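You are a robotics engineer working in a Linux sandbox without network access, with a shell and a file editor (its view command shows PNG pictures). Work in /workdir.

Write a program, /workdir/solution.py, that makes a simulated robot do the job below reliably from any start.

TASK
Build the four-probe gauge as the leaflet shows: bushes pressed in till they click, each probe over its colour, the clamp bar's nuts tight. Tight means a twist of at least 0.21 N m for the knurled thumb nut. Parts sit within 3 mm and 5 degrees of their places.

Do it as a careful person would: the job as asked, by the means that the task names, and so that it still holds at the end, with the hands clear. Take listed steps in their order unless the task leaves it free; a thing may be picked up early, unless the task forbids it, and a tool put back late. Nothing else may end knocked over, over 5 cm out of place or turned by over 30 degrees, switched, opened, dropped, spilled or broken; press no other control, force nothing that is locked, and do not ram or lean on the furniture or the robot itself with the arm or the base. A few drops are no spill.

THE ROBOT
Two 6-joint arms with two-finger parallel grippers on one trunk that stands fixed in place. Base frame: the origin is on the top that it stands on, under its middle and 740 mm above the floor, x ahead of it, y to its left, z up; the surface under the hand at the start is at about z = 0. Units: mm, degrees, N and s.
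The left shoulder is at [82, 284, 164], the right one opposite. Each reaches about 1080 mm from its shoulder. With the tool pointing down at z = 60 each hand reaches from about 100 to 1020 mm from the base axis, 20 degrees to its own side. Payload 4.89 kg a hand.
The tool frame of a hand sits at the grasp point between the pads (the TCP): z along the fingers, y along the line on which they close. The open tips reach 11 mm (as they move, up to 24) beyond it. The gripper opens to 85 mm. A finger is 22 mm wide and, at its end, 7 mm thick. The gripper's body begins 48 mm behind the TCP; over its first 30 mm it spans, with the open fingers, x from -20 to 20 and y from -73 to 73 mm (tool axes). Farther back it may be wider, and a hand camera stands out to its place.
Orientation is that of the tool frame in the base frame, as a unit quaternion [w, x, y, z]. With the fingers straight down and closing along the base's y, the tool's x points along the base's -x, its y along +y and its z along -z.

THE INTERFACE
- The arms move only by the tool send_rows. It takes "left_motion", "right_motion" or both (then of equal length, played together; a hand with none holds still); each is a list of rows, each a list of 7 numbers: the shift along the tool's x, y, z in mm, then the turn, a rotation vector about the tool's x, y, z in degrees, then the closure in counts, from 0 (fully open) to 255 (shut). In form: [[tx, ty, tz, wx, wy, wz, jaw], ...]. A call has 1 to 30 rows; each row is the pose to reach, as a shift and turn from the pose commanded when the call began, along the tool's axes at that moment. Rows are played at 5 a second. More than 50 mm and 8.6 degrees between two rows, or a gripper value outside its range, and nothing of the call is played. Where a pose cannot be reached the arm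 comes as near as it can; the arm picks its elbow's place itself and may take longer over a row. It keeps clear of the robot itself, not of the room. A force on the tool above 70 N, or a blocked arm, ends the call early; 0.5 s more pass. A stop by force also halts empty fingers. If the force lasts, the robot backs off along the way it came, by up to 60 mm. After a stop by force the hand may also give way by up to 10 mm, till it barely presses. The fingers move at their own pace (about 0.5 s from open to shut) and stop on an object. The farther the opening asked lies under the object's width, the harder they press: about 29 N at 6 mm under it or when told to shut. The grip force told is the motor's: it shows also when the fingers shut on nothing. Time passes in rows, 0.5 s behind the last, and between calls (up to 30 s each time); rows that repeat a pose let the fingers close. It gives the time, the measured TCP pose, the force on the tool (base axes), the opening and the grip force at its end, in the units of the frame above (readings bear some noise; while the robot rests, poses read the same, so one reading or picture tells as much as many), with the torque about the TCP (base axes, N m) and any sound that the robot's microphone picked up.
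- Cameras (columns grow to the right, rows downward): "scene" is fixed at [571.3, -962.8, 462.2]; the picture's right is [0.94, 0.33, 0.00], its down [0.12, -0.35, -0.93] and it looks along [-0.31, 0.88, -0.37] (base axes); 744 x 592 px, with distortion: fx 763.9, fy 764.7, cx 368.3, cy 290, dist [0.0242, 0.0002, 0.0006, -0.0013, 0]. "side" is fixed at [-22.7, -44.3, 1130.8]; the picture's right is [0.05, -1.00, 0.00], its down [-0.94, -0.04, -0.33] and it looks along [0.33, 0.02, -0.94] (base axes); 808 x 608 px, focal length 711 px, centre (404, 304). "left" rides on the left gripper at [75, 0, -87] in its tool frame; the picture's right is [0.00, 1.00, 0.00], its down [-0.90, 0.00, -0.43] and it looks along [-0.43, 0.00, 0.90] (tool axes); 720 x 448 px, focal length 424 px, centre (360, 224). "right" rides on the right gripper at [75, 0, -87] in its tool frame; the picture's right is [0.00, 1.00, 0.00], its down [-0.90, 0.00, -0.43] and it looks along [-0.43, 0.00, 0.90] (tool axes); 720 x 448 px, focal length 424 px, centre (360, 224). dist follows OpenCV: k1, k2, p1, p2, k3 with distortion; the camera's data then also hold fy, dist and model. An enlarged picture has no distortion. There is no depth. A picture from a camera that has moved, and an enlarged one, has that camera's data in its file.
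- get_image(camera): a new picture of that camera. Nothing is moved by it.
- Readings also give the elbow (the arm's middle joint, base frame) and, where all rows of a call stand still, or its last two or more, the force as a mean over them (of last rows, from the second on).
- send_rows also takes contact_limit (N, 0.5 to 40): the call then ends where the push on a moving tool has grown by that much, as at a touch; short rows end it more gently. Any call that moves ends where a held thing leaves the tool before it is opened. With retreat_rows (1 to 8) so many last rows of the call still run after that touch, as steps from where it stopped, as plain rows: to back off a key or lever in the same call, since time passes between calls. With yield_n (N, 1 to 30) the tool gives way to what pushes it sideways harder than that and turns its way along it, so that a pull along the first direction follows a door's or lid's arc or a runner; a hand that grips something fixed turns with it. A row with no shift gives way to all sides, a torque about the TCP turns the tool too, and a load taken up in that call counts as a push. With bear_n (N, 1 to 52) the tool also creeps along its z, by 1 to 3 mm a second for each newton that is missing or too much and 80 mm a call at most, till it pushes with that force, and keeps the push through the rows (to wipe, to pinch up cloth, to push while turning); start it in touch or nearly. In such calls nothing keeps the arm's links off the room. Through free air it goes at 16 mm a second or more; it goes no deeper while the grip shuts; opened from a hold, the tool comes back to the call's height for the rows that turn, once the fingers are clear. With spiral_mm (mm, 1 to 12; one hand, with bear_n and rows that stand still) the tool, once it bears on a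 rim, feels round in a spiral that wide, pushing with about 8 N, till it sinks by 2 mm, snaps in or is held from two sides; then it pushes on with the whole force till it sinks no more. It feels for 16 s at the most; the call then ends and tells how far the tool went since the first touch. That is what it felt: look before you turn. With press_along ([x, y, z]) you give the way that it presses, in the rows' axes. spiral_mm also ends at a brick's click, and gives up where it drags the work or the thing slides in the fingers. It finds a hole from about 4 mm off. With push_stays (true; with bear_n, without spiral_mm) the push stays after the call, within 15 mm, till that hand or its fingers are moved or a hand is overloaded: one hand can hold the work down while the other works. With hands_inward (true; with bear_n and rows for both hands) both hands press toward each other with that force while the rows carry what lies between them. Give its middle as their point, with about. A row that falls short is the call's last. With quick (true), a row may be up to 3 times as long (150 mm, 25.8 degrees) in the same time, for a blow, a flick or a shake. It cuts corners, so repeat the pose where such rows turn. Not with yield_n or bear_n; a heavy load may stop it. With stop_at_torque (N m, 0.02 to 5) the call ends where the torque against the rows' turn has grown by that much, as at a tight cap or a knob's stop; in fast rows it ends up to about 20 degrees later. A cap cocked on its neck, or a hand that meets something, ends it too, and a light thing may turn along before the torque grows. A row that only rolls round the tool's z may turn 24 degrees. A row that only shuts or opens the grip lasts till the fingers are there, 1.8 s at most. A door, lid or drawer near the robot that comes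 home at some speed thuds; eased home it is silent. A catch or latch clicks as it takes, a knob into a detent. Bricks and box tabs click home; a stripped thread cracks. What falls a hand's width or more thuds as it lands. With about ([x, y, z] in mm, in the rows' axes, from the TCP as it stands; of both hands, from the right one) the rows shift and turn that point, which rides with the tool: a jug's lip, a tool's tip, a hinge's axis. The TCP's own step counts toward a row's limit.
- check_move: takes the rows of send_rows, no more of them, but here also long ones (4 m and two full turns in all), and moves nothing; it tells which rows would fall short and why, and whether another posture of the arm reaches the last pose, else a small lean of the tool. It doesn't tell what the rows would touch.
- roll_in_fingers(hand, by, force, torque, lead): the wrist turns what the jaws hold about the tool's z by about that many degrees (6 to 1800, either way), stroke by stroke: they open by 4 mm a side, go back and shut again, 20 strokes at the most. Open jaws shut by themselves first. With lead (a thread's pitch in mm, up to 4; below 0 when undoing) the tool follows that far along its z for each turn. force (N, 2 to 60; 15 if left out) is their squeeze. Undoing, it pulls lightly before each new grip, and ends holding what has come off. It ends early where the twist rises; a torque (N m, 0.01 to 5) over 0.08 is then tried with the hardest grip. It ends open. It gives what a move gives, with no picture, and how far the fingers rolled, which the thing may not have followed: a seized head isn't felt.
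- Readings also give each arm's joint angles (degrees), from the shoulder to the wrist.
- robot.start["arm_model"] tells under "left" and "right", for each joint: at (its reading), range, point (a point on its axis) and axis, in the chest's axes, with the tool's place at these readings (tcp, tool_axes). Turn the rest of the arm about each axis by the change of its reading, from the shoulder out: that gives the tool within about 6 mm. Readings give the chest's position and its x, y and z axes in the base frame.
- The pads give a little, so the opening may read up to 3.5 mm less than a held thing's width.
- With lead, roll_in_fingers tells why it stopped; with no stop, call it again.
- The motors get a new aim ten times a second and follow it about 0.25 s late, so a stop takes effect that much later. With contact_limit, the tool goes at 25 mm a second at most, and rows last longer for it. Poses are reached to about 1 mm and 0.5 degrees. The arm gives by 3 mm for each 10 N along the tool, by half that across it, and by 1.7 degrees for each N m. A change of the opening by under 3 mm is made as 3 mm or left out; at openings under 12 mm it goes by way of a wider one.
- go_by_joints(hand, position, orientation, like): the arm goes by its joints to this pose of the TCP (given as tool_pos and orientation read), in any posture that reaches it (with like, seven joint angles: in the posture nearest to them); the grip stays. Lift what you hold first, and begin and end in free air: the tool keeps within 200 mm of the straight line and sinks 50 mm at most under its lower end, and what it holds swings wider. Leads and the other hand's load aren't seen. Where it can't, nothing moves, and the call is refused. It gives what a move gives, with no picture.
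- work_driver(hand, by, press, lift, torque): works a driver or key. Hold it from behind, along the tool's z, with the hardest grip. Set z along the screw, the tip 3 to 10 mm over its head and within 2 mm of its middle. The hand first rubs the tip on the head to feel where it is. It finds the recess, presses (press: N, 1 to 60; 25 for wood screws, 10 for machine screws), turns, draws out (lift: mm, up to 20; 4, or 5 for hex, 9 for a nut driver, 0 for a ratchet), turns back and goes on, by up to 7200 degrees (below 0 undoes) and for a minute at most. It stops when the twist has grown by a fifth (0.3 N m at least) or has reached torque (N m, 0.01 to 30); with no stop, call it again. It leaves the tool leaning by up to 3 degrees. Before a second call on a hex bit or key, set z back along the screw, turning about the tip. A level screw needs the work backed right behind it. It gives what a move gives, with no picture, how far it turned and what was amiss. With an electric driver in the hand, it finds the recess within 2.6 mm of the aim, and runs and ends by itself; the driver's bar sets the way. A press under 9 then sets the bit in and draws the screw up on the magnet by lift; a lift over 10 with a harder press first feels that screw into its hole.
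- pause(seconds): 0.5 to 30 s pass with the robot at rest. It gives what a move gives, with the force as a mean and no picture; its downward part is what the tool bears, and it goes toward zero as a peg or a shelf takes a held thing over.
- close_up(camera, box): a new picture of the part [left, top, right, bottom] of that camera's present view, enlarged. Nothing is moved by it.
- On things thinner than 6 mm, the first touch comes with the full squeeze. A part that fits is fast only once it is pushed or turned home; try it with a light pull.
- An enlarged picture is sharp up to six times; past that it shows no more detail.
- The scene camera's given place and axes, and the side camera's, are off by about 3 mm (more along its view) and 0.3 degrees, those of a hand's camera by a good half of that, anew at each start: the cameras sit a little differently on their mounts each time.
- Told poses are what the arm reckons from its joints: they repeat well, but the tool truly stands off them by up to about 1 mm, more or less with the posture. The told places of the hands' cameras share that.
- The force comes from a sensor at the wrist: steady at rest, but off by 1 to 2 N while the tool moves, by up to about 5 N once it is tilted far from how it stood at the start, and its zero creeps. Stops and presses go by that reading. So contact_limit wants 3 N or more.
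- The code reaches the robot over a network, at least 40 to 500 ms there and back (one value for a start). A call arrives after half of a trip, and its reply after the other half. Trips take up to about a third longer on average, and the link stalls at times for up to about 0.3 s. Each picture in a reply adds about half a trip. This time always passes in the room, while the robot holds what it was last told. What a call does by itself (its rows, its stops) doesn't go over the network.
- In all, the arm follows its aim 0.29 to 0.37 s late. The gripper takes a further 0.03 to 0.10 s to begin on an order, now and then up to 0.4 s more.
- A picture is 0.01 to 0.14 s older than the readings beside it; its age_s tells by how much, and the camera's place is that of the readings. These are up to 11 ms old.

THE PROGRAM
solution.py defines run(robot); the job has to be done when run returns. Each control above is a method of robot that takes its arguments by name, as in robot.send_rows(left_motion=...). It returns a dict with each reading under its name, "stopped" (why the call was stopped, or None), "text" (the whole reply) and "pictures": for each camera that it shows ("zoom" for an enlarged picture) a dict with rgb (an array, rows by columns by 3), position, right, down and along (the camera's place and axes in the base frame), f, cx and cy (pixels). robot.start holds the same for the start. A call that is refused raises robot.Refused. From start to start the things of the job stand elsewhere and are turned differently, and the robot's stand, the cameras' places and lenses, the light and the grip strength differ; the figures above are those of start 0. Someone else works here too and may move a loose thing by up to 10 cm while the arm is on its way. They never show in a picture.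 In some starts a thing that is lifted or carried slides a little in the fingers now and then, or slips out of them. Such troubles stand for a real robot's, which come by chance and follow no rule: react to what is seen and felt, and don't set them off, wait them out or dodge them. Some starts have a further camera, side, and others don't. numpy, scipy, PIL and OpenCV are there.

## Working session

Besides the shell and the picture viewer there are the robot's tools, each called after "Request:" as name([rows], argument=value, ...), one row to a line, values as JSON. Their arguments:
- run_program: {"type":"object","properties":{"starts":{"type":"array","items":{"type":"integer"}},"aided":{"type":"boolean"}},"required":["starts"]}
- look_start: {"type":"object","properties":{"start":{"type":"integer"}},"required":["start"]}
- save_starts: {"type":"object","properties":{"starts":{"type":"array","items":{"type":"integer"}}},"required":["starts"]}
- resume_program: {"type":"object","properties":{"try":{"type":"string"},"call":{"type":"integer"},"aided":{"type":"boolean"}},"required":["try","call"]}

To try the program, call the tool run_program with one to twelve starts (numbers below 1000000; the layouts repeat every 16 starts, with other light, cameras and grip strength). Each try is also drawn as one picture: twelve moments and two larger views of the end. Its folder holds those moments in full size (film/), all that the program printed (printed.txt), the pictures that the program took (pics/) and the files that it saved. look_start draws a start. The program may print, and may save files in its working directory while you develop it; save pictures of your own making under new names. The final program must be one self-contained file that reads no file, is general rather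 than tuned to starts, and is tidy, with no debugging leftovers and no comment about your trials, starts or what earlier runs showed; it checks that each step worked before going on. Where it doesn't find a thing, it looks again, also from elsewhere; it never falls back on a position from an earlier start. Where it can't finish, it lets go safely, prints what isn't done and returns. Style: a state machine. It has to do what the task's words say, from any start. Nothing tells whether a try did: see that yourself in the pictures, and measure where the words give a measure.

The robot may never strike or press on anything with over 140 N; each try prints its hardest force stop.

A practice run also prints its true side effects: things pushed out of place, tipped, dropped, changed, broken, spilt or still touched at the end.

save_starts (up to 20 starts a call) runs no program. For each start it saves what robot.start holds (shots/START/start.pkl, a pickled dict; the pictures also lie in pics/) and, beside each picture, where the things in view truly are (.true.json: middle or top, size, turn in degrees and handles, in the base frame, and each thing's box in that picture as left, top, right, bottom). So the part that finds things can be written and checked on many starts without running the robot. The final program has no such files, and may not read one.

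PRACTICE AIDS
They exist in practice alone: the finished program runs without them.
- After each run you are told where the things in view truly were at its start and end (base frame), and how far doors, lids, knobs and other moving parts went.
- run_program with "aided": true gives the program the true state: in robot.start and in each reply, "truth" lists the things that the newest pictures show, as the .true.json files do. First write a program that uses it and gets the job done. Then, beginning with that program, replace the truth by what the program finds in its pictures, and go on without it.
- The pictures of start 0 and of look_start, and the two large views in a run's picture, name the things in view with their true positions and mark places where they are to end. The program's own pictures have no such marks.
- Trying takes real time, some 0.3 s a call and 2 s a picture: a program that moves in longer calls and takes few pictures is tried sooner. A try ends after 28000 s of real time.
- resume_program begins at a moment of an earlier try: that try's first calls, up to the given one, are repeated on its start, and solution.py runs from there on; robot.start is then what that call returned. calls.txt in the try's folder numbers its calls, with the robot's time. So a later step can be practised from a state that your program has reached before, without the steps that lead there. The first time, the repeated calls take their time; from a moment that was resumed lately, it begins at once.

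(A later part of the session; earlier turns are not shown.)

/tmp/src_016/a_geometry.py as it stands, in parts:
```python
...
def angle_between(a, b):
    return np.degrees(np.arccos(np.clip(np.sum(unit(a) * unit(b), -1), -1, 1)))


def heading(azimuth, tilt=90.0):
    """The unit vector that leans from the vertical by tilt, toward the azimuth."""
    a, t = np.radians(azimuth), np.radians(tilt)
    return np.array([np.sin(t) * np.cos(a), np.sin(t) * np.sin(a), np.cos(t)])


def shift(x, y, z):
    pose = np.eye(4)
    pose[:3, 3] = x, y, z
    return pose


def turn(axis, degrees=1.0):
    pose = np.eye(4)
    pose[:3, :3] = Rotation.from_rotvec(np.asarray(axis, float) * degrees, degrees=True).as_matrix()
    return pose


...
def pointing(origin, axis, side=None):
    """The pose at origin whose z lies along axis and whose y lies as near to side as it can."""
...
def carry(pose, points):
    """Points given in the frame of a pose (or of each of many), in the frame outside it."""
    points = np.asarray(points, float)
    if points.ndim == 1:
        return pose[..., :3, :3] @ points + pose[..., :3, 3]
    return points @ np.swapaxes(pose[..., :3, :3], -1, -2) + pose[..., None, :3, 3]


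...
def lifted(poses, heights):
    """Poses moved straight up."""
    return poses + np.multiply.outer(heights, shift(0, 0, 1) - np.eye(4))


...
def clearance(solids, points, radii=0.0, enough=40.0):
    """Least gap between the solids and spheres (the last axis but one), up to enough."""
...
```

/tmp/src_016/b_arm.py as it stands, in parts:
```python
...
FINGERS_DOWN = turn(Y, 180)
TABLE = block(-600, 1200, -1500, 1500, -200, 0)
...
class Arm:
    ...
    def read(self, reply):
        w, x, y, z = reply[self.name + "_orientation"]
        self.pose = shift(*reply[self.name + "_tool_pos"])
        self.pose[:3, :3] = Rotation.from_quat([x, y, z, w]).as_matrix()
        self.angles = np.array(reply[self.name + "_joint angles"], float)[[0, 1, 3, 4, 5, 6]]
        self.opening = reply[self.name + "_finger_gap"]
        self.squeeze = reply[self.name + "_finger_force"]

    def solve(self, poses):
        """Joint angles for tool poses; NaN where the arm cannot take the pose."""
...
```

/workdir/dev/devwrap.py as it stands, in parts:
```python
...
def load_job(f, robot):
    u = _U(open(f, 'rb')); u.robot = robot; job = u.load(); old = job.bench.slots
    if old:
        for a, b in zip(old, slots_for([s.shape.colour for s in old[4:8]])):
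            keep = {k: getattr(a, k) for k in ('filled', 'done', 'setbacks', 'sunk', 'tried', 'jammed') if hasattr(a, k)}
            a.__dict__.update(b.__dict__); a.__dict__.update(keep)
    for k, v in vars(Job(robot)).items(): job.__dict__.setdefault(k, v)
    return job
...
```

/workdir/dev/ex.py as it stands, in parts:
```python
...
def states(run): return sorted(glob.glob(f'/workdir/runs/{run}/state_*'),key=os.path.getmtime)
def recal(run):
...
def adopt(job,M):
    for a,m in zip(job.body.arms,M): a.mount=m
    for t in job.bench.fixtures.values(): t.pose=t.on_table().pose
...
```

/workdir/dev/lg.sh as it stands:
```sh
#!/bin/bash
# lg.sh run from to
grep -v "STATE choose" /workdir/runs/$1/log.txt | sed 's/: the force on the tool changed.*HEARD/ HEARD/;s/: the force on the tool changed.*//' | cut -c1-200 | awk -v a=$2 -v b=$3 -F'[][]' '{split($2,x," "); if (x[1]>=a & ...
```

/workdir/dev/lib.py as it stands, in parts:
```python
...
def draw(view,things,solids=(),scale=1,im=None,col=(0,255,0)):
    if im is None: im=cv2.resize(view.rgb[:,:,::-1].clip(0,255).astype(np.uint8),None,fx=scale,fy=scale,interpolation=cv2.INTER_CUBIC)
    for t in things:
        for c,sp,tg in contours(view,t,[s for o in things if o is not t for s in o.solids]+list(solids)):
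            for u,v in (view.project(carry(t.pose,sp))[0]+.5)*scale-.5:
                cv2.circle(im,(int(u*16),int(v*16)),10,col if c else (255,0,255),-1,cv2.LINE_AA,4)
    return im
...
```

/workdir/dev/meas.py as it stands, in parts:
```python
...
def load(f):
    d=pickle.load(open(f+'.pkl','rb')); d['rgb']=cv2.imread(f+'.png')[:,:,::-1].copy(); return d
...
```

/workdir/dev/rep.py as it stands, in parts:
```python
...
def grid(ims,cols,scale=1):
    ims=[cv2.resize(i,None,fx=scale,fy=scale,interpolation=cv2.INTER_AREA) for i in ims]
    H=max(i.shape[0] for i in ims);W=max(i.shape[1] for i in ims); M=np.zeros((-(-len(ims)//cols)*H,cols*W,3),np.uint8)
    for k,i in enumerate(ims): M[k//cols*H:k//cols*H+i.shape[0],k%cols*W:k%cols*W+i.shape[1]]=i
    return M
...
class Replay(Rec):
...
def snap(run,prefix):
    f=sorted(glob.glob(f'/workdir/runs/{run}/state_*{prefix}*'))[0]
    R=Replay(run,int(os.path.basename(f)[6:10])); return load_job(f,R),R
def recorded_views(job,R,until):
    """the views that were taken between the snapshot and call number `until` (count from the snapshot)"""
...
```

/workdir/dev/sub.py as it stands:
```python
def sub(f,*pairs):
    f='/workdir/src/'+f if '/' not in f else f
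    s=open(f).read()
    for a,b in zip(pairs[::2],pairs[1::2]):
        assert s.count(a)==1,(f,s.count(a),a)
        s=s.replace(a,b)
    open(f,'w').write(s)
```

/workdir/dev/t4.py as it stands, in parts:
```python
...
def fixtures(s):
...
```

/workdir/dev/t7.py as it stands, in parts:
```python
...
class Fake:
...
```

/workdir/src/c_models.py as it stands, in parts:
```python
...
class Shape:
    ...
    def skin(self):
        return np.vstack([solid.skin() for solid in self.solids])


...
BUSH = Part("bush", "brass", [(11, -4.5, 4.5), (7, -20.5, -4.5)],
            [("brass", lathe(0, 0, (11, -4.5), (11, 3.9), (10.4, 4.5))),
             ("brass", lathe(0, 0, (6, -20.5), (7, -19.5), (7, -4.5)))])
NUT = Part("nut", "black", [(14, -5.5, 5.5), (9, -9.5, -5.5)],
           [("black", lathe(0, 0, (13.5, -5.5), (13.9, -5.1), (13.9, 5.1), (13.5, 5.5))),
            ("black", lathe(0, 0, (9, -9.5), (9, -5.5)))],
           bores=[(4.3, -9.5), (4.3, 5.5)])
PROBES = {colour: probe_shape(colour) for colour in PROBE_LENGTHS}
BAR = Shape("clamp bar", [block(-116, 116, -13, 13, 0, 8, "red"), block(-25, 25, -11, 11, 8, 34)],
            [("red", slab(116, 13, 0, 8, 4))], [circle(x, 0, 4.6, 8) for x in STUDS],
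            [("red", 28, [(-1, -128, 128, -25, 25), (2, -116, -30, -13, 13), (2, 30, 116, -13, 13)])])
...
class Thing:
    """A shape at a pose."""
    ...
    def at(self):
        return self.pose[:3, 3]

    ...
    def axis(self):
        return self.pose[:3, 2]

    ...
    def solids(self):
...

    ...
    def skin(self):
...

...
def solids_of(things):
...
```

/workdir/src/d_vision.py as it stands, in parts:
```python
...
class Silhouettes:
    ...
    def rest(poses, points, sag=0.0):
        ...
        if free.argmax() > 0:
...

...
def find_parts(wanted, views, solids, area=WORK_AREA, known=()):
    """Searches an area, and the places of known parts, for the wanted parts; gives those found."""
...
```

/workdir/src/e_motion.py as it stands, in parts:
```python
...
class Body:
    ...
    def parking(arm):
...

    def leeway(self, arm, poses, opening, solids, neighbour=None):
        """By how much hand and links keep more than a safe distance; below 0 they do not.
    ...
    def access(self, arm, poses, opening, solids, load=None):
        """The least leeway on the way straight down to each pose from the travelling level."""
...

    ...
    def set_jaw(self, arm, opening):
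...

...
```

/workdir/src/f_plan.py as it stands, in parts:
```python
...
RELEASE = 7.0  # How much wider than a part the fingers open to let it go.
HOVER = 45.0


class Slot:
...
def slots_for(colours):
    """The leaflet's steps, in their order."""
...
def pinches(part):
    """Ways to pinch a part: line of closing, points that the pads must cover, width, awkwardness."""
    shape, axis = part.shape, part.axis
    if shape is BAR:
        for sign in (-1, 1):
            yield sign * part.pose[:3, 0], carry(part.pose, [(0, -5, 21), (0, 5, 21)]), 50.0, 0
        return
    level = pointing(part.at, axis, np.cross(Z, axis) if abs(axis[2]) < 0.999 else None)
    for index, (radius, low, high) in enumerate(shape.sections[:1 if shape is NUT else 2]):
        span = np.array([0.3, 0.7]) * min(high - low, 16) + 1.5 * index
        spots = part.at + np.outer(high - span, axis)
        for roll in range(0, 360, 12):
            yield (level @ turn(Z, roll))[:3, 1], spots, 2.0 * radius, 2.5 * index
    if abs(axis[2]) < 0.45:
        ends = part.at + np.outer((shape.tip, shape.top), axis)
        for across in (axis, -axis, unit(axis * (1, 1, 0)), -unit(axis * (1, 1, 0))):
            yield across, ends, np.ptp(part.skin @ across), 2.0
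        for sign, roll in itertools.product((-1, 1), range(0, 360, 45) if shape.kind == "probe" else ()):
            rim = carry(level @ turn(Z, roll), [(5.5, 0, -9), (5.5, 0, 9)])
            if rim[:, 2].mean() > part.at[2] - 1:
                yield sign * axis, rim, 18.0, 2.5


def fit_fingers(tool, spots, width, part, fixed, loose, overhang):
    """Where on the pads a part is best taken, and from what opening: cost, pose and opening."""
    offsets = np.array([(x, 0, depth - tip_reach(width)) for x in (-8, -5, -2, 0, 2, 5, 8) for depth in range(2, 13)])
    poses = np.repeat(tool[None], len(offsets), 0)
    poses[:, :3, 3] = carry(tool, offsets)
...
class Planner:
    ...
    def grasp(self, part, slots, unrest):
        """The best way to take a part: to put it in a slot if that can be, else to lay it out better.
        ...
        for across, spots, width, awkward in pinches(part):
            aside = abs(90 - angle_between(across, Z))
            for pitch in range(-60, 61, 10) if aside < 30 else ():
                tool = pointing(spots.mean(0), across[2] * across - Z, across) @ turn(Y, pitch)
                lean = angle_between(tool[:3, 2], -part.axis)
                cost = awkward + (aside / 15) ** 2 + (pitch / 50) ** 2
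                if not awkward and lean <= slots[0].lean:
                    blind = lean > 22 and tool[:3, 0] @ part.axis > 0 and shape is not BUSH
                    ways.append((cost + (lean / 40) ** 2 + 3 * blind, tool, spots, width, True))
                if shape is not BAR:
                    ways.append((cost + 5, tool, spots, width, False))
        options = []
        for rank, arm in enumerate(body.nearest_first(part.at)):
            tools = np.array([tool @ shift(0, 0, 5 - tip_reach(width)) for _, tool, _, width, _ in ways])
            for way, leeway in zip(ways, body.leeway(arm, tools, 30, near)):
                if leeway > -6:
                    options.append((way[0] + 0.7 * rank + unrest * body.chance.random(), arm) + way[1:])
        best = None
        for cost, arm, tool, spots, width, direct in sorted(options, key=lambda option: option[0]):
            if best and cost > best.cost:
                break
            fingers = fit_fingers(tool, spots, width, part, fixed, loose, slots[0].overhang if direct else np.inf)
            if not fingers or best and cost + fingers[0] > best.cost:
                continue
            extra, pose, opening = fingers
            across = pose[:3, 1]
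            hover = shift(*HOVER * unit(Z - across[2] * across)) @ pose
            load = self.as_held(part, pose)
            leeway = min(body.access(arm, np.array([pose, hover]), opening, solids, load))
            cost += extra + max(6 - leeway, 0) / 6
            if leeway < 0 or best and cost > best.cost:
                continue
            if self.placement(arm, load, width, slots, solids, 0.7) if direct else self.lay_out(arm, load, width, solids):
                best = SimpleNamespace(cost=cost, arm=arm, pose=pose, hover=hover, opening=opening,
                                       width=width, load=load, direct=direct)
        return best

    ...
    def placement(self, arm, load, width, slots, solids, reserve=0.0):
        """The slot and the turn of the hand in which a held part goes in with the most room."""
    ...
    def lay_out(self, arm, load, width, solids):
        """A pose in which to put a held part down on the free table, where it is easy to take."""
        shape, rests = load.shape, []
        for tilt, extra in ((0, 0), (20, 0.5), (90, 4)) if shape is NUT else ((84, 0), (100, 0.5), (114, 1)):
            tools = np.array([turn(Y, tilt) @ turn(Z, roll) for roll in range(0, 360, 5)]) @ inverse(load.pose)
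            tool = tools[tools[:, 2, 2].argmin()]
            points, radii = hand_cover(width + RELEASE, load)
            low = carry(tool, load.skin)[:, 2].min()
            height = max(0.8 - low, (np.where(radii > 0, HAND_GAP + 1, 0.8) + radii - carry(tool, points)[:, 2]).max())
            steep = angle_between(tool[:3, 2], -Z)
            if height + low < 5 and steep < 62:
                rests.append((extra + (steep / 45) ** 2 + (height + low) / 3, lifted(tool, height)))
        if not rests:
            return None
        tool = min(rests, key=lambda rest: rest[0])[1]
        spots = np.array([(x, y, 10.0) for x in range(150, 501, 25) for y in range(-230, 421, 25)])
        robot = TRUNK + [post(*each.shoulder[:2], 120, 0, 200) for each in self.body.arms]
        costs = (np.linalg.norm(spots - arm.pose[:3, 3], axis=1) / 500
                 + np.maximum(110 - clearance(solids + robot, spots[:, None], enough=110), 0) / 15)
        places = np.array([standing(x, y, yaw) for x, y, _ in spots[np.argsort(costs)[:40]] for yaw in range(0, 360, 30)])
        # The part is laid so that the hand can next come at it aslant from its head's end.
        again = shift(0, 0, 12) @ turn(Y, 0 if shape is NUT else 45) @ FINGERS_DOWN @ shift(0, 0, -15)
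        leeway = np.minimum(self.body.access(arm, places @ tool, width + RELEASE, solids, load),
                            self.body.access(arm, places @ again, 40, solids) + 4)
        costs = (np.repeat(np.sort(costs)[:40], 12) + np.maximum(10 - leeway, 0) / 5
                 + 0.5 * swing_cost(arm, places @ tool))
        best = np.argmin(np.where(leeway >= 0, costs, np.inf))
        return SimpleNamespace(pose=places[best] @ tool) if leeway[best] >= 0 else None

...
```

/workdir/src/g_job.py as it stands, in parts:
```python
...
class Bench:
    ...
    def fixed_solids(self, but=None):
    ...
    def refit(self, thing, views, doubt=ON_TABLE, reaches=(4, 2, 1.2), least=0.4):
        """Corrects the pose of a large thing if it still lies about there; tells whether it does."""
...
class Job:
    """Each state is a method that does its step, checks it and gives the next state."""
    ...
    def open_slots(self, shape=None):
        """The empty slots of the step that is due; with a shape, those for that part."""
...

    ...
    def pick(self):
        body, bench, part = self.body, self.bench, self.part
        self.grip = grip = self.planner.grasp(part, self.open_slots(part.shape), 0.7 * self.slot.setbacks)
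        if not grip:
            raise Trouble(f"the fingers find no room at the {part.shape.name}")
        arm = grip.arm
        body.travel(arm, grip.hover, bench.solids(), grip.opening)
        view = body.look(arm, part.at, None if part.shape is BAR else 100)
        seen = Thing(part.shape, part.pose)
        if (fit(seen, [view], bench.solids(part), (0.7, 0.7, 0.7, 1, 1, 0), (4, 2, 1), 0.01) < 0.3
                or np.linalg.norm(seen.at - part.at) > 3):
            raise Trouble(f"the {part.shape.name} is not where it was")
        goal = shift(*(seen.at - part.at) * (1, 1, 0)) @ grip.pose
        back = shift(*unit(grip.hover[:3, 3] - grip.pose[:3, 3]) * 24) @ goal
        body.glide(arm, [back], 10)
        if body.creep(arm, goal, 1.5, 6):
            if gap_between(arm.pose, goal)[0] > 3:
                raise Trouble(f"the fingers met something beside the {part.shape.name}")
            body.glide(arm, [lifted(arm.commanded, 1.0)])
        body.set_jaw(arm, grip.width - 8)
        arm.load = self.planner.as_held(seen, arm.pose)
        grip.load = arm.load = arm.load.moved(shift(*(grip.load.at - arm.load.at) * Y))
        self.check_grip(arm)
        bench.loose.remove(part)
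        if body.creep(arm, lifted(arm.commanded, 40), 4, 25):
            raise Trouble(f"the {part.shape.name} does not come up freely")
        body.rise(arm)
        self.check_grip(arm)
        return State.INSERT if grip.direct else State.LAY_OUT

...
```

View /tmp/a.png

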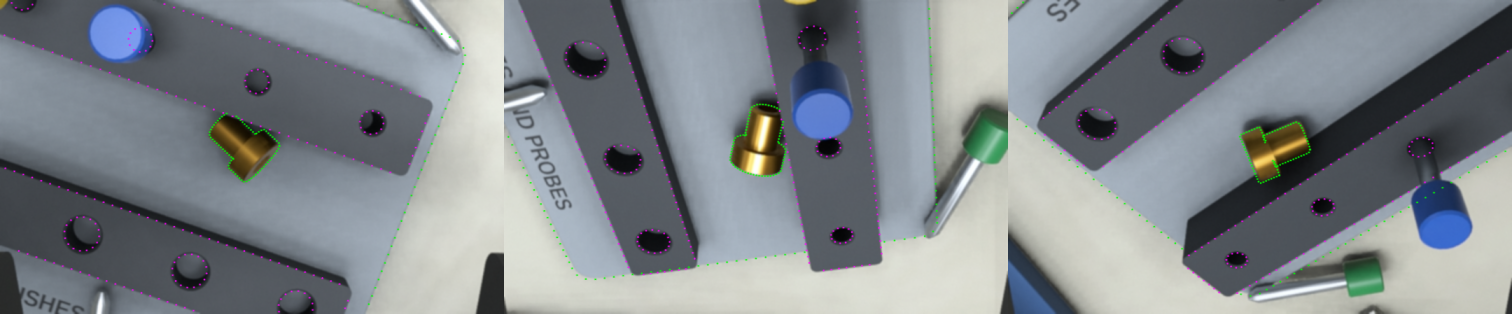

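```bash
cd /workdir && cat dev/t7.py; head -30 dev/t9.py; head -30 dev/u3.py; sed -n 80,199p src/a_geometry.py
```

```text
__name__='x'
exec(open('/workdir/dev/t4.py').read())
class Fake:
    def __init__(s,st): s.start=st
for s in map(int,sys.argv[1:]):
    views,truth,arms,things=fixtures(s); job=Job(Fake(pickle.load(open(f'shots/{s}/start.pkl','rb')))); b=job.bench
    for a in job.body.arms: a.pose=a.commanded=job.body.parking(a); a.angles=a.solve(a.pose)
    b.fixtures={t.shape:t for t in things if t.shape is not BAR}; b.slots=slots_for(list(PROBES))
    for t in b.fixtures.values(): t.pose[2,3]=0
    things[1].pose[2,3]=20
    b.loose=[things[1]]+find_parts(list(PROBES.values())+[BUSH]*4+[NUT]*2,views,solids_of(things))
    for a in job.body.arms:
        print(s,a.name,len(job.planner.viewpoints(a,carry(b.frame.pose,[(0,0,60)]),b.solids(),4,270)),end=' ')
    print()
    for slot in b.slots:
        part=next((p for p in b.loose if p.shape is slot.shape),None)
        if part:
            t0=time.time(); g=job.planner.grasp(part,[slot],0)
            print(f'   {part.shape.name:12s} {part.at.round()} tilt {angle_between(part.axis,Z):3.0f} {time.time()-t0:.1f}s',g and f"{g.arm.name} cost {g.cost:.1f} direct {g.direct} w {g.width:.0f} open {g.opening:.0f} tilt {angle_between(g.pose[:3,2],-Z):.0f} lean {angle_between(g.load.axis,-Z):.0f} cam {g.load.axis[0]<0} {g.load.at}")
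            b.loose.remove(part)
        slot.filled=slot.done=True
        if slot.shape is BUSH: slot.seat[2,3]=76.5
import sys; S=int(sys.argv[1]); sys.argv=sys.argv[:1]
exec(open('/workdir/dev/t7.py').read().split('for s in map')[0])
for s in range(16):
    views,truth,arms,things=fixtures(s); st=pickle.load(open(f'shots/{s}/start.pkl','rb')); job=Job(Fake(st)); b=job.bench
    for a in job.body.arms: a.pose=a.commanded=job.body.parking(a); a.angles=a.solve(a.pose)
    b.fixtures={t.shape:t for t in things if t.shape is not BAR and t.at[0]<1000}
    out=f'{s} {job.body.arms[0].shoulder} {job.body.arms[1].shoulder}'
    for a in job.body.arms:
        out+=f' {a.name} park {job.body.leeway(a,job.body.parking(a)[None],85,b.solids())}'
        for y in (-15,15):
            pts=carry(b.frame.pose,[(x,y,30) for x in HOLES])
            P=job.planner.viewpoints(a,pts,b.solids(),2,270)
            out+=str([round(float(unit((p@a.mount)[:3,3]-pts.mean(0))@b.frame.pose[:3,1]),2) for p in P])
    print(out)
exec(open('/workdir/dev/rep.py').read())
import json
for s in range(16):
    seen={}
    for f in glob.glob(f'shots/{s}/pics/*.true.json'):
        d=json.load(open(f)); d=d if isinstance(d,list) else d.get('things',d.get('truth'))
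        for t in d:
            if 'nut' in t['name']: seen[tuple(t['centre'])]=(t['tilt'],t['foot_top_z'])
    print(s,seen)

def step_between(a, b):
    """Shift and rotation vector that lead from pose a to pose b, along the axes of a."""
    step = inverse(a) @ b
    return step[:3, 3], Rotation.from_matrix(step[:3, :3]).as_rotvec(degrees=True)


def gap_between(a, b):
    """How far two poses are apart, in mm and in degrees."""
    return tuple(np.linalg.norm(step) for step in step_between(a, b))


def pose_between(a, b, share):
    along, about = step_between(a, b)
    return a @ shift(*along * share) @ turn(about, share)


def line_between(a, b, mm, degrees=4.0):
    """Evenly spaced poses after a, up to b."""
    count = int(np.ceil(max(*np.divide(gap_between(a, b), (mm, degrees)), 1)))
    return np.array([pose_between(a, b, k / count) for k in range(1, count + 1)])


def lifted(poses, heights):
    """Poses moved straight up."""
    return poses + np.multiply.outer(heights, shift(0, 0, 1) - np.eye(4))


def circle(x, y, radius, z, count=32):
    a = np.linspace(0, 2 * np.pi, count + 1)
    return np.column_stack([x + radius * np.cos(a), y + radius * np.sin(a), z + 0 * a])


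class Solid:
    """A box, or a cylinder round its z, given by the pose of its middle and its half sizes."""

    def __init__(self, pose, half, is_round=False, colour=None):
        self.pose, self.half, self.is_round, self.colour = pose, np.asarray(half, float), is_round, colour

    def moved(self, pose):
        return Solid(pose @ self.pose, self.half, self.is_round, self.colour)

    def local(self, points):
        return (points - self.pose[:3, 3]) @ self.pose[:3, :3]

    def skin(self):
        """Points that span the solid."""
        x, y, z = (np.linspace(-half, half, int(half / 3.5) + 2) for half in self.half)
        if self.is_round:
            return carry(self.pose, np.vstack([circle(0, 0, self.half[0], level, 12)[1:] for level in z]))
        return carry(self.pose, list(itertools.product(x, y, z)))

    def distance(self, points):
        """Signed distance of points from the surface."""
        p = self.local(points)
        if self.is_round:
            parts = [np.hypot(p[..., 0], p[..., 1]) - self.half[0], np.abs(p[..., 2]) - self.half[2]]
        else:
            parts = [np.abs(p[..., k]) - self.half[k] for k in range(3)]
        outside = np.sqrt(sum(np.maximum(part, 0) ** 2 for part in parts))
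        return outside + np.minimum(np.maximum.reduce(parts), 0)

    def entry(self, origin, points, grow=0.0):
        """Where rays from origin enter the solid, as a share of the way to points; else inf."""
        o, half = self.local(origin), self.half + grow
        d = self.local(points) - o
        d = np.where(np.abs(d) < 1e-9, 1e-9, d)
        first, last = np.zeros(d.shape[:-1]), np.full(d.shape[:-1], np.inf)
        for k in (2,) if self.is_round else (0, 1, 2):
            a, b = (-half[k] - o[k]) / d[..., k], (half[k] - o[k]) / d[..., k]
            first, last = np.maximum(first, np.minimum(a, b)), np.minimum(last, np.maximum(a, b))
        if self.is_round:
            a = d[..., 0] ** 2 + d[..., 1] ** 2
            b = d[..., 0] * o[0] + d[..., 1] * o[1]
            root = np.sqrt(np.maximum(b * b - a * (o[0] ** 2 + o[1] ** 2 - half[0] ** 2), 0))
            first, last = np.maximum(first, (-b - root) / a), np.minimum(last, (-b + root) / a)
        return np.where(first < last, first, np.inf)


def block(x0, x1, y0, y1, z0, z1, colour=None):
    return Solid(shift((x0 + x1) / 2, (y0 + y1) / 2, (z0 + z1) / 2),
                 (abs(x1 - x0) / 2, abs(y1 - y0) / 2, abs(z1 - z0) / 2), False, colour)


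def post(x, y, radius, z0, z1, colour=None):
    return Solid(shift(x, y, (z0 + z1) / 2), (radius, radius, abs(z1 - z0) / 2), True, colour)


def rod(a, b, radius):
    a, b = np.asarray(a, float), np.asarray(b, float)
    return Solid(pointing((a + b) / 2, b - a), (radius, radius, np.linalg.norm(b - a) / 2), True)


def clearance(solids, points, radii=0.0, enough=40.0):
    """Least gap between the solids and spheres (the last axis but one), up to enough."""
    flat = points.reshape(-1, 3)
    middle = (flat.min(0) + flat.max(0)) / 2
    reach = np.linalg.norm(flat.max(0) - middle) + np.max(radii) + enough
    gap = np.full(points.shape[:-2], float(enough))
    for solid in solids:
        if solid.distance(middle) < reach:
            gap = np.minimum(gap, (solid.distance(points) - radii).min(-1))
    return gap


def hidden(solids, eye, points, grow=0.0):
    """Which of the points lie behind one of the solids, seen from the eye."""
    result = np.zeros(points.shape[:-1], bool)
    if result.size:
        ways = points.reshape(-1, 3) - eye
        middle = unit(unit(ways).mean(0))
        spread = np.radians(angle_between(ways, middle).max())
        for solid in solids:
            way, size = solid.pose[:3, 3] - eye, np.linalg.norm(solid.half) + 2 * abs(grow)
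            far = np.linalg.norm(way)
            if far <= size or np.arccos(np.clip(way @ middle / far, -1, 1)) < spread + np.arcsin(size / far):
                result |= solid.entry(eye, points, grow) < 1
    return result
```

```bash
cd /workdir && export OMP_NUM_THREADS=1 OPENBLAS_NUM_THREADS=1 && ls /tmp/fix*.pkl | wc -l && cat > dev/mc.py <<'EOF'
"""Monte Carlo: parts put down at random near their homes; is there a grasp? usage: mc.py n start..."""
import sys; ARGS=sys.argv[1:]; sys.argv=sys.argv[:1]
exec(open('/workdir/dev/t7.py').read().split('for s in map')[0])
def scene(s):
    views,truth,arms,things=fixtures(s); job=Job(Fake(pickle.load(open(f'shots/{s}/start.pkl','rb')))); b=job.bench
    for a in job.body.arms: a.pose=a.commanded=job.body.parking(a); a.angles=a.solve(a.pose)
    b.fixtures={t.shape:t for t in things if t.shape is not BAR and t.at[0]<1000}; b.slots=slots_for(list(PROBES))
    for t in b.fixtures.values(): t.pose[2,3]=0
    things[1].pose[2,3]=20
    f=f'/tmp/parts{s}.pkl'; names={'bush':BUSH,'nut':NUT,**{p.name:p for p in PROBES.values()}}
    if not os.path.exists(f):
        pickle.dump([(p.shape.name,p.pose) for p in find_parts(list(PROBES.values())+[BUSH]*4+[NUT]*2,views,solids_of(things))],open(f,'wb'))
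    b.loose=[things[1]]+[Thing(names[n],p) for n,p in pickle.load(open(f,'rb'))]
    return job
def sample(job,part,rng,home):
    b=job.bench; solids=b.solids(part); sh=part.shape
    for _ in range(200):
        xy=home[:2]+rng.uniform(30,100)*heading(rng.uniform(0,360))[:2]
        tilt={'bush':rng.choice([75.5,75.5,75.5,180]),'probe':np.degrees(np.arccos(5/(-sh.tip-15))) if sh.kind=='probe' else 0,'nut':rng.choice([0,180])}[sh.kind]
        pose=pointing((*xy,0),heading(rng.uniform(0,360),tilt)); pose=lifted(pose,-carry(pose,sh.skin)[:,2].min())
        ground=max([0]+[z for z in (8,12,22,34) if clearance(b.fixed_solids(),np.array([[*xy,z-1.]]))<0 and clearance(b.fixed_solids(),np.array([[*xy,z+1.]]))>0])
        pose=lifted(pose,ground+0.05)
        for r in np.arange(0,14,1.):
            P=np.array([shift(*r*heading(a))@pose for a in range(0,360,20)]); g=clearance(solids,carry(P,sh.skin))
            if g.max()>-0.01:
                p=P[g.argmax()]; under=carry(p,sh.skin); under=under[under[:,2]<ground+1.5]
                if all(clearance(solids+[TABLE],u[None])<1.6 for u in under): return p
                break
def cases(job,n,rng):
    b=job.bench
    for slot in b.slots:
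        part=next((p for p in b.loose if p.shape is slot.shape),None)
        if part and part.shape is not BAR:
            home=part.at.copy()
            for k in range(n):
                pose=sample(job,part,rng,home)
                if pose is None: continue
                part.pose=pose; yield part,slot
        if part: b.loose.remove(part)
        slot.filled=slot.done=True; slot.sunk=slot.travel
if ARGS and ARGS[0].isdigit():
  for s in map(int,ARGS[1:]):
    job=scene(s); rng=np.random.default_rng(s); out={}
    for part,slot in cases(job,int(ARGS[0]),rng):
        g=job.planner.grasp(part,[slot],0); out.setdefault(part.shape.kind,[]).append(g.cost if g else np.inf)
        if not g:
            with open('/tmp/mc_fail.pkl','ab') as o: pickle.dump((s,job.bench.slots.index(slot),part.pose),o)
    print(s,{k:f'{np.isinf(v).sum()}+{(np.array(v)>14).sum()-np.isinf(v).sum()}/{len(v)}' for k,v in out.items()},flush=True)
EOF
rm -f /tmp/mc_fail.pkl; (timeout 560 python dev/mc.py 4 0 1 2 3 4 5 > /tmp/m1.txt 2>&1 & timeout 560 python dev/mc.py 4 8 9 10 11 12 13 > /tmp/m2.txt 2>&1; wait); cat /tmp/m1.txt /tmp/m2.txt
```

```text
16
0 {'bush': '2+0/16', 'probe': '0+0/16', 'nut': '0+0/8'}
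1 {'bush': '1+0/16', 'probe': '0+0/16', 'nut': '1+0/8'}
2 {'bush': '0+0/16', 'probe': '0+0/16', 'nut': '1+0/8'}
3 {'bush': '3+0/16', 'probe': '0+0/16', 'nut': '0+0/8'}
4 {'bush': '0+0/16', 'probe': '0+0/16', 'nut': '3+0/8'}
5 {'bush': '0+0/16', 'probe': '0+0/16', 'nut': '0+0/8'}
8 {'bush': '1+0/16', 'probe': '0+0/16', 'nut': '0+0/4'}
9 {'bush': '0+0/16', 'probe': '0+0/16', 'nut': '0+0/8'}
10 {'bush': '3+0/16', 'probe': '0+0/16', 'nut': '0+0/8'}
11 {'bush': '0+0/16', 'probe': '0+0/16', 'nut': '1+0/8'}
12 {'bush': '2+1/16', 'probe': '0+0/16', 'nut': '0+0/8'}
13 {'bush': '0+0/16', 'probe': '0+0/16', 'nut': '0+0/8'}
```

```bash
cd /workdir && export OMP_NUM_THREADS=1 OPENBLAS_NUM_THREADS=1 && cat > dev/mcf.py <<'EOF'
import sys; A=sys.argv[1:]; sys.argv=sys.argv[:1]
exec(open('/workdir/dev/mc.py').read())
def fails():
    f=open('/tmp/mc_fail.pkl','rb'); out=[]
    try:
        while 1: out.append(pickle.load(f))
    except EOFError: pass
    for s,k,pose in out:
        job=scene(s); b=job.bench
        for i,slot in enumerate(b.slots):
            part=next((p for p in b.loose if p.shape is slot.shape),None)
            if i==k: part.pose=pose; yield s,job,part,slot; break
            if part: b.loose.remove(part)
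            slot.filled=slot.done=True; slot.sunk=slot.travel
def plan_view(job,part,extra=()):
    S=2.0; im=np.full((300,300,3),255,np.uint8); c=part.at[:2]
    px=lambda P:((P[:,:2]-c)*S*(1,-1)+150).astype(np.int32)
    for so in sorted(job.bench.solids(part),key=lambda so:so.skin()[:,2].max() if so.half.max()<200 else -1):
        if so.half.max()>300: continue
        P=so.skin(); h=P[:,2].max(); g=int(np.clip(235-2.2*h,30,255))
        H=cv2.convexHull(px(P)); cv2.fillConvexPoly(im,H,(g,g,g)); cv2.polylines(im,[H],True,(90,90,90))
    for so in part.solids: cv2.fillConvexPoly(im,cv2.convexHull(px(so.skin())),(0,140,220))
    for P,col in extra: cv2.polylines(im,[cv2.convexHull(px(P))],True,col)
    return im
if not A:
    ims=[]
    for s,job,part,slot in fails():
        im=plan_view(job,part); cv2.putText(im,f'{s} {part.shape.kind} {part.at.round()}',(3,14),0,0.42,(0,0,255)); ims.append(im)
    cv2.imwrite('/tmp/a.png',grid(ims,6,0.85))
EOF
python dev/mcf.py
```

```text
(no output)
```

View /tmp/a.png

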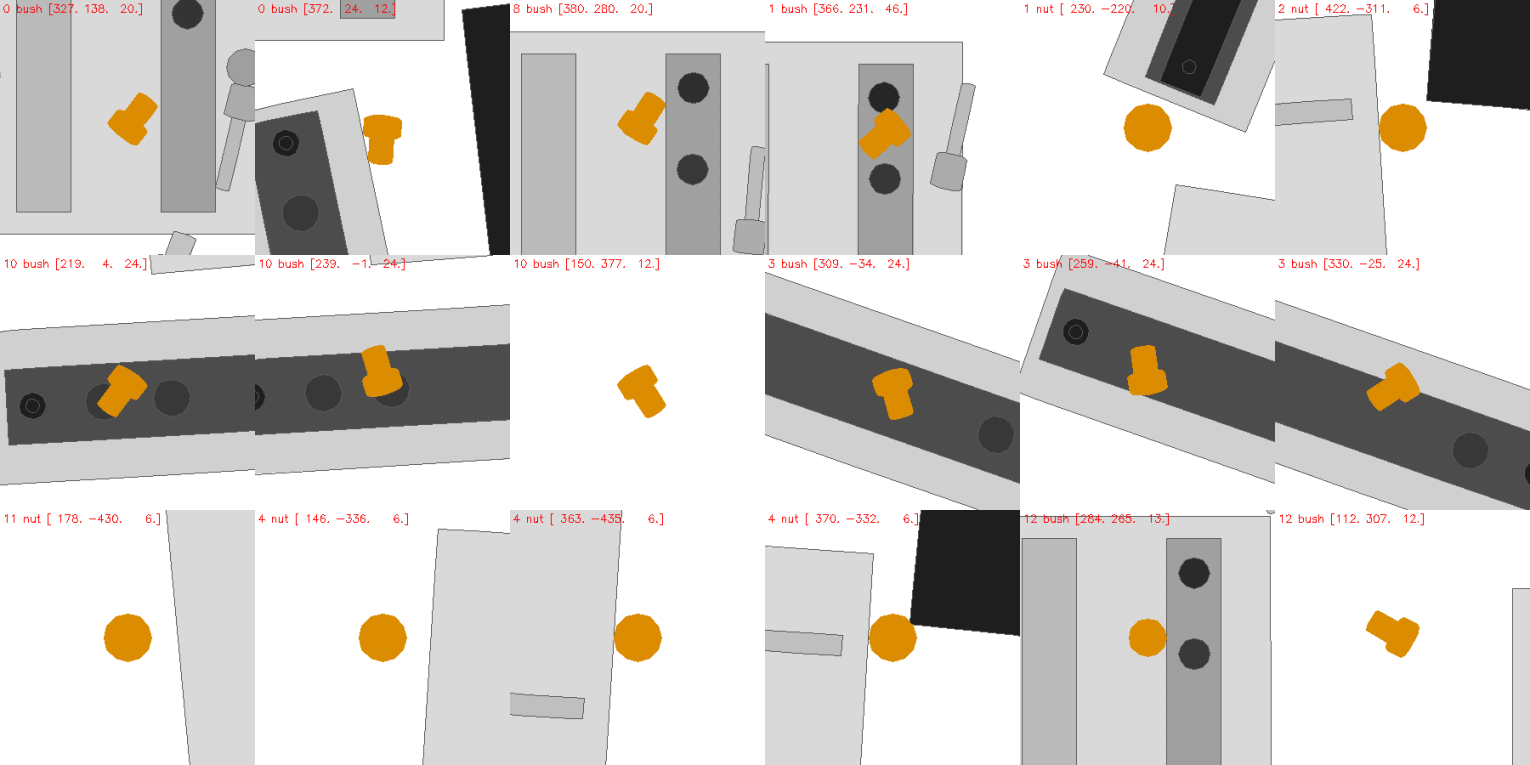

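```bash
cd /workdir && export OMP_NUM_THREADS=1 OPENBLAS_NUM_THREADS=1 && cat > dev/mcd.py <<'EOF'
import sys; B=sys.argv[1:]; sys.argv=[sys.argv[0],'x']
exec(open('/workdir/dev/mcf.py').read())
import collections
C=collections.Counter()
_ff=fit_fingers
def fit_fingers(*a):
    r=_ff(*a); C['ff']+=1; C['ff ok']+=r is not None; return r
for n in ('placement','lay_out'):
    def w(f,n):
        def g(*a):
            r=f(*a); C[n]+=1; C[n+' ok']+=r is not None; return r
        return g
    setattr(Planner,n,w(getattr(Planner,n),n))
for s,job,part,slot in fails():
    C.clear(); t0=time.time(); g=job.planner.grasp(part,[slot],0)
    print(s,part.shape.kind,part.at.round(),f'{angle_between(part.axis,Z):.0f}',{k:v for k,v in C.items() if v},f'{time.time()-t0:.0f}s',g and f'cost {g.cost:.1f} {g.arm.name} w {g.width:.0f} tilt {angle_between(g.pose[:3,2],-Z):.0f}',flush=True)
EOF
python dev/mcd.py
```

```text
0 bush [327. 138.  20.] 76 {'ff': 271} 2s None
0 bush [372.  24.  12.] 76 {'ff': 54} 0s None
8 bush [380. 280.  20.] 76 {'ff': 84} 1s None
1 bush [366. 231.  46.] 76 {'ff': 100} 1s None
1 nut [ 230. -220.   10.] 0 {'ff': 25} 0s None
2 nut [ 422. -311.    6.] 180 {'ff': 203, 'ff ok': 22, 'lay_out': 16} 1s None
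10 bush [219.   4.  24.] 76 {} 0s None
10 bush [239.  -1.  24.] 76 {'ff': 44, 'ff ok': 1} 0s None
10 bush [150. 377.  12.] 76 {'ff': 1} 0s None
3 bush [309. -34.  24.] 76 {'ff': 2} 0s None
3 bush [259. -41.  24.] 76 {'ff': 20} 0s None
3 bush [330. -25.  24.] 76 {'ff': 44, 'ff ok': 8} 0s None
11 nut [ 178. -430.    6.] 180 {'ff': 19, 'ff ok': 19} 0s None
4 nut [ 146. -336.    6.] 180 {'ff': 28, 'ff ok': 22} 0s None
4 nut [ 363. -435.    6.] 180 {'ff': 213, 'ff ok': 30, 'lay_out': 23} 2s None
4 nut [ 370. -332.    6.] 180 {'ff': 119} 1s None
12 bush [284. 265.  13.] 180 {'ff': 78, 'ff ok': 4, 'lay_out': 2} 1s None
12 bush [112. 307.  12.] 76 {'ff': 23, 'ff ok': 14} 0s None
```

```bash
cd /workdir && export OMP_NUM_THREADS=1 OPENBLAS_NUM_THREADS=1 && cat > /tmp/p.py <<'EOF'
exec(open('/workdir/dev/sub.py').read())
sub('f_plan.py',
'''HOVER = 45.0
''','''HOVER = 45.0
ASKEW = 9.0  # The awkwardness of a pinch that does not meet a part squarely.
''',
'''                yield sign * axis, rim, 18.0, 2.5
''','''                yield sign * axis, rim, 18.0, 2.5
    if shape.kind != "probe" and abs(axis[2]) < 0.9:
        for across in map(heading, range(0, 360, 12)):
            reach = (part.skin - part.skin.mean(0)) @ across
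            middle = part.skin.mean(0) + (reach.min() + reach.max()) / 2 * across
            yield across, middle + np.outer((-4, 4), np.cross(Z, across)), np.ptp(reach), ASKEW
''',
'''ways.append((cost + (lean / 40) ** 2 + 3 * blind, tool, spots, width, True))''',
'''ways.append((cost + (lean / 40) ** 2 + 3 * blind, tool, spots, width, awkward, True))''',
'''ways.append((cost + 5, tool, spots, width, False))''','''ways.append((cost + 5, tool, spots, width, awkward, False))''',
'''for _, tool, _, width, _ in ways])''','''for _, tool, _, width, *_ in ways])''',
'''        for cost, arm, tool, spots, width, direct in sorted(''','''        for cost, arm, tool, spots, width, awkward, direct in sorted(''',
'''            if self.placement(arm, load, width, slots, solids, 0.7) if direct else self.lay_out(arm, load, width, solids):
                best = SimpleNamespace(cost=cost, arm=arm, pose=pose, hover=hover, opening=opening,
                                       width=width, load=load, direct=direct)
''','''            if direct:
                goal = self.placement(arm, load, width, slots, solids, 0.7)
            else:
                goal = self.lay_out(arm, load, width, solids)
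                cost += 8 * bool(goal and goal.upside_down)
            if goal and not (best and cost > best.cost):
                best = SimpleNamespace(cost=cost, arm=arm, pose=pose, hover=hover, opening=opening, width=width,
                                       narrowest=15.0 if awkward == ASKEW else width, load=load, direct=direct)
''',
'''        for tilt, extra in ((0, 0), (20, 0.5), (90, 4)) if shape is NUT else ((84, 0), (100, 0.5), (114, 1)):
''','''        tilts = ((0, 0), (20, 0.5), (90, 4)) if shape is NUT else ((84, 0), (100, 0.5), (114, 1))
        for tilt, extra in tilts + ((180, 9),) * (shape.kind != "probe"):
''',
'''rests.append((extra + (steep / 45) ** 2 + (height + low) / 3, lifted(tool, height)))''',
'''rests.append((extra + (steep / 45) ** 2 + (height + low) / 3, lifted(tool, height), tilt))''',
'''        tool = min(rests, key=lambda rest: rest[0])[1]
''','''        _, tool, tilt = min(rests, key=lambda rest: rest[0])
''',
'''        return SimpleNamespace(pose=places[best] @ tool) if leeway[best] >= 0 else None''',
'''        return SimpleNamespace(pose=places[best] @ tool, upside_down=tilt == 180) if leeway[best] >= 0 else None''')
sub('g_job.py','''        body.set_jaw(arm, grip.width - 8)
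''','''        body.set_jaw(arm, grip.narrowest - 8)
        grip.width = np.clip(arm.opening, grip.narrowest, grip.width)
''')
EOF
python /tmp/p.py; python dev/mcd.py; cat > /tmp/v.py <<'EOF'
exec(open('/workdir/dev/rep.py').read())
job=load_job('/tmp/stuck.pkl',Replay('016_start9',189)); job.planner.grasp(job.part,job.open_slots(BUSH),0)
EOF
python /tmp/v.py
```

```text
0 bush [327. 138.  20.] 76 {'ff': 585, 'ff ok': 61, 'lay_out': 2, 'lay_out ok': 2} 4s cost 15.3 left w 30 tilt 0
0 bush [372.  24.  12.] 76 {'ff': 103} 1s None
8 bush [380. 280.  20.] 76 {'ff': 162, 'ff ok': 29, 'lay_out': 2, 'lay_out ok': 2} 2s cost 15.7 left w 31 tilt 10
1 bush [366. 231.  46.] 76 {'ff': 122, 'ff ok': 22, 'lay_out': 2, 'lay_out ok': 2} 2s cost 14.1 left w 31 tilt 0
1 nut [ 230. -220.   10.] 0 {'ff': 25} 0s None
2 nut [ 422. -311.    6.] 180 {'ff': 203, 'ff ok': 22, 'lay_out': 16, 'lay_out ok': 16} 6s cost 15.5 right w 28 tilt 10
10 bush [219.   4.  24.] 76 {'ff': 3} 0s None
10 bush [239.  -1.  24.] 76 {'ff': 55, 'ff ok': 1} 0s None
10 bush [150. 377.  12.] 76 {'ff': 6, 'ff ok': 5} 0s None
3 bush [309. -34.  24.] 76 {'ff': 14} 0s None
3 bush [259. -41.  24.] 76 {'ff': 23} 0s None
3 bush [330. -25.  24.] 76 {'ff': 86, 'ff ok': 25, 'lay_out': 12, 'lay_out ok': 1} 1s cost 26.5 right w 25 tilt 50
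11 nut [ 178. -430.    6.] 180 {'ff': 19, 'ff ok': 19} 0s None
4 nut [ 146. -336.    6.] 180 {'ff': 28, 'ff ok': 22} 0s None
4 nut [ 363. -435.    6.] 180 {'ff': 213, 'ff ok': 30, 'lay_out': 23, 'lay_out ok': 15} 7s cost 14.7 right w 28 tilt 0
4 nut [ 370. -332.    6.] 180 {'ff': 119} 1s None
12 bush [284. 265.  13.] 180 {'ff': 78, 'ff ok': 4, 'lay_out': 2, 'lay_out ok': 2} 1s cost 18.0 left w 14 tilt 0
12 bush [112. 307.  12.] 76 {'ff': 48, 'ff ok': 39} 1s None
[   0     5s]       grasp 4.5s left cost 16.7 direct False w 29.7 open 42.7 tilt 10 lean 73 camside False at [-6.31 -6.69 19.28] tcp [324.79 153.47  37.57]
```

```bash
cd /workdir && export OMP_NUM_THREADS=1 OPENBLAS_NUM_THREADS=1 && cat > /tmp/p.py <<'EOF'
exec(open('/workdir/dev/sub.py').read())
sub('f_plan.py',
'''ASKEW = 9.0  # The awkwardness of a pinch that does not meet a part squarely.
''','''ASKEW = 9.0  # The awkwardness of a pinch that does not meet a part squarely.
# The tilts in which each kind of part may be put down, with their awkwardness.
RESTS = {"bush": ((84, 0), (100, 0.5), (114, 1), (0, 5), (55, 6), (180, 9)),
         "probe": ((84, 0), (100, 0.5), (114, 1), (55, 9)),
         "nut": ((0, 0), (20, 0.5), (90, 4), (180, 9))}
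''',
'''        tilts = ((0, 0), (20, 0.5), (90, 4)) if shape is NUT else ((84, 0), (100, 0.5), (114, 1))
        for tilt, extra in tilts + ((180, 9),) * (shape.kind != "probe"):
''','''        for tilt, awkward in RESTS[shape.kind]:
''',
'''rests.append((extra + (steep / 45) ** 2 + (height + low) / 3, lifted(tool, height), tilt))''',
'''rests.append((awkward + (steep / 45) ** 2 + (height + low) / 3, lifted(tool, height), awkward))''',
"_, tool, tilt = min(rests","_, tool, awkward = min(rests",
"upside_down=tilt == 180)","awkward=awkward)",
"cost += 8 * bool(goal and goal.upside_down)","cost += goal.awkward if goal else 0")
EOF
python /tmp/p.py; grep -n "lay_out" src/*.py | cut -c1-140
cat > /tmp/v.py <<'EOF'
import sys; sys.argv=[sys.argv[0],'x']
exec(open('/workdir/dev/mcf.py').read())
job=scene(11); body=job.body
for arm in body.arms:
  print(arm.name, arm.shoulder)
  for y in range(120,521,40):
    row=''
    for x in range(100,261,20):
        P=np.array([shift(x,y*arm.side,25)@turn(Z,a)@FINGERS_DOWN for a in range(0,360,30)])
        T=np.array([shift(x,y*arm.side,25)@turn(heading(h),t)@turn(Z,a)@FINGERS_DOWN for a in range(0,360,30) for h in range(0,360,45) for t in (20,40)])
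        row+=f' {(body.access(arm,P,40,[])>=0).sum():2d}/{(body.access(arm,T,40,[])>=0).sum():3d}'
    print(y,row)
  break
EOF
python /tmp/v.py
```

```text
src/f_plan.py:184:                goal = self.lay_out(arm, load, width, solids)
src/f_plan.py:223:    def lay_out(self, arm, load, width, solids):
src/g_job.py:75:        self.setbacks = self.vain_surveys = self.lay_outs = 0
src/g_job.py:352:    def lay_out(self):
src/g_job.py:355:        rest = self.planner.lay_out(arm, arm.load, self.grip.width, bench.solids())
src/g_job.py:364:        self.lay_outs += 1
src/g_job.py:365:        if self.lay_outs > 2:
src/g_job.py:417:        plan.slot.filled, self.lay_outs = True, 0
src/g_job.py:511:            self.lay_out()
left [ 60.1 420.1 164. ]
120   5/ 23  5/ 46  9/ 70 11/ 87 11/112 12/115 11/121 11/144 11/159
160  10/ 58 12/ 61 12/ 62 11/ 84 11/109 11/111 11/114 11/125 11/125
200   0/ 67  0/ 74  0/ 78  0/ 91  0/ 92 11/113 11/114 11/112 11/112
240   0/ 49  0/ 54  0/ 58  0/ 67  0/ 78  0/ 77  0/ 91  0/100 12/113
280   0/  7  0/ 11  0/ 19  0/ 27  0/ 33  0/ 66  0/ 68  0/ 81  0/ 91
320   0/  0  0/  0  0/  1  0/  7  0/ 23  0/ 35  0/ 53  0/ 56  0/ 83
360   0/  0  0/  0  0/  0  0/  0  0/  1  0/ 12  0/ 25  0/ 56  0/ 71
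400   0/  0  0/  0  0/  0  0/  0  0/  0  0/  5  0/ 25  0/ 33  0/ 67
440   0/  0  0/  0  0/  0  0/  0  0/  0  0/  8  0/ 22  0/ 41  0/ 66
480   0/  0  0/  0  0/  0  0/  0  0/  1  0/ 11  0/ 45  0/ 54  0/ 57
520   0/  0  0/  0  0/  0  0/  7  0/ 22  0/ 27  0/ 43  0/ 67  0/ 80
```

```bash
cd /workdir && export OMP_NUM_THREADS=1 OPENBLAS_NUM_THREADS=1 && dev/lg.sh 016_start11 384 416 | cut -c1-190; ls runs/016_start11 | tail -22 | tr '\n' ' '; cat > /tmp/v.py <<'EOF'
exec(open('/workdir/dev/ex.py').read().split("if __name__")[0])
ims=[]
for run in ('016_start11','016_start8'):
  fs=states(run); M=recal(run)
  for f,g in zip(fs,fs[1:]):
    if f.endswith('examine.pkl'):
        job,R=snap(run,os.path.basename(f)[6:]); adopt(job,M)
        if job.part.shape is BAR:
            n=int(os.path.basename(g)[6:10])-int(os.path.basename(f)[6:10]); views=recorded_views(job,R,n)
            job.bench.refit(job.part,views,(5,5,2,2,2,3))
            ims+=[draw(v,[job.part]) for v in views]
cv2.imwrite('/tmp/a.png',grid(ims,2,1))
EOF
python /tmp/v.py
```

```text
[ 384   748s]       fit refit q 0.61 moved [ 0.3 -0.3 -0.1] 0.2deg frame [313.5 -71.1   0.1] tilt 0 (err [ 0.5 -0.1  0.1] true tilt 0)
[ 384   748s]       fit depth_in q 0.62 moved [-1.  -0.3 -1.1] 2.1deg green probe [312.6 -91.4  89.1] tilt 2 (err [-1.2  0.1 -0.9] true tilt 0)
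[ 384   748s] STATE inspect None
[ 389   761s]       fit refit q 0.71 moved [-0.5 -0.2 -0. ] 0.4deg frame [313.  -71.3   0.1] tilt 0 (err [ 0.  -0.3  0.1] true tilt 0)
[ 389   761s]       fit depth_in q 0.67 moved [ 0.1  0.  -1.2] 1.1deg blue probe [ 313.6 -131.3   88.9] tilt 1 (err [ 0.7  0.3 -1.1] true tilt 0)
[ 389   762s]       fit depth_in q 0.76 moved [-0.1  0.3 -1. ] 1.6deg green probe [313.1 -91.   89.1] tilt 2 (err [ 0.1  0.7 -0.9] true tilt 0)
[ 389   762s]       fit depth_in q 0.84 moved [-0.   0.4 -0.9] 0.4deg yellow probe [312.9 -50.9  89.2] tilt 0 (err [ 0.   0.3 -0.8] true tilt 0)
[ 389   762s]       fit depth_in q 0.89 moved [ 0.3  0.7 -0.7] 0.1deg red probe [312.9 -10.6  89.4] tilt 0 (err [-0.1  0.4 -0.6] true tilt 0)
[ 389   762s] STATE examine clamp bar at +0 mm
[ 393   771s]       fit refit q 0.80 moved [-0.1  0.2  0.2] 0.4deg clamp bar [ 342.7 -384.5   19.5] tilt 0 (err [ 0.8  0.4 -0.5] true tilt 0)
[ 393   771s] STATE pick clamp bar at +0 mm
[ 393   772s]       grasp 0.1s right cost 0.1 direct True w 50.0 open 63.0 tilt 0 lean 0 camside False at [-0.13  0.   36.62] tcp [ 342.86 -384.57   56.12]
[ 396   776s]       fit pick q 0.90 moved [-0.2  0.1  0.6] 0.0deg clamp bar [ 342.5 -384.5   20.1] tilt 0 (err [0.6 0.5 0.1] true tilt 0)
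[ 398   781s]     send_rows right {'contact_limit': 6} [343.1, -385.1, 56.2] F [0.5, -1.0, -0.7] gap 63.2 0.0  
[ 400   788s]     send_rows right {'contact_limit': 25} [342.1, -384.3, 95.7] F [1.1, -0.7, -2.4] gap 50.0 29.1  
[ 401   790s] STATE insert clamp bar at +0 mm
[ 404   799s]       fit refit q 0.60 moved [-0.1 -0.  -0. ] 0.1deg frame [312.9 -71.3   0.1] tilt 0 (err [-0.1 -0.3  0.1] true tilt 0)
[ 405   800s]       load [-0.62 -0.03 36.15] axis [ 0.01 -0.   -1.  ] lean 0.3 [0.86] clamp bar [312.5 -71.5 157.1] tilt 0 (err [-0.4 -0.4  0.1] true tilt 0)
[ 407   803s]       fit refit q 0.63 moved [-0.2  0.   0. ] 0.1deg frame [312.7 -71.3   0.1] tilt 0 (err [-0.3 -0.3  0.1] true tilt 0)
[ 408   804s]       load [-0.63 -0.02 36.17] axis [ 0.01 -0.   -1.  ] lean 0.3 [0.86] clamp bar [312.4 -71.5 143.8] tilt 0 (err [-0.7 -0.4 -0.2] true tilt 0)
[ 410   810s]     send_rows right {'contact_limit': 7} [311.9, -71.3, 158.0] F [0.7, -0.7, -2.1] gap 50.0 29.2  
[ 411   813s]     send_rows right {'contact_limit': 10} [312.1, -71.2, 148.3] F [0.7, -1.1, 0.3] gap 50.0 29.1  
[ 414   818s] STATE confirm clamp bar at +0 mm
[ 416   821s]       fit refit q 0.76 moved [-0.1 -0.1 -0.2] 0.1deg frame [312.7 -71.4  -0.1] tilt 0 (err [-0.3 -0.4 -0.1] true tilt 0)
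[ 416   821s]       fit depth_in q 0.83 moved [-0.4  0.6  0.2] 0.2deg clamp bar [312.2 -70.8 112.1] tilt 0 (err [-0.7  0.3  0.1] true tilt 0)
[ 416   821s] STATE examine nut at -102 mm
state_0322_insert.pkl state_0338_confirm.pkl state_0340_examine.pkl state_0346_pick.pkl state_0355_insert.pkl state_0382_confirm.pkl state_0384_inspect.pkl state_0389_examine.pkl state_0393_pick.pkl state_0401_insert.pkl state_0414_confirm.pkl state_0416_examine.pkl state_0422_pick.pkl state_0431_insert.pkl state_0453_confirm.pkl state_0455_tighten.pkl state_0462_examine.pkl state_0468_pick.pkl state_0476_insert.pkl state_0492_confirm.pkl state_0494_tighten.pkl state_0501_finish.pkl 
```

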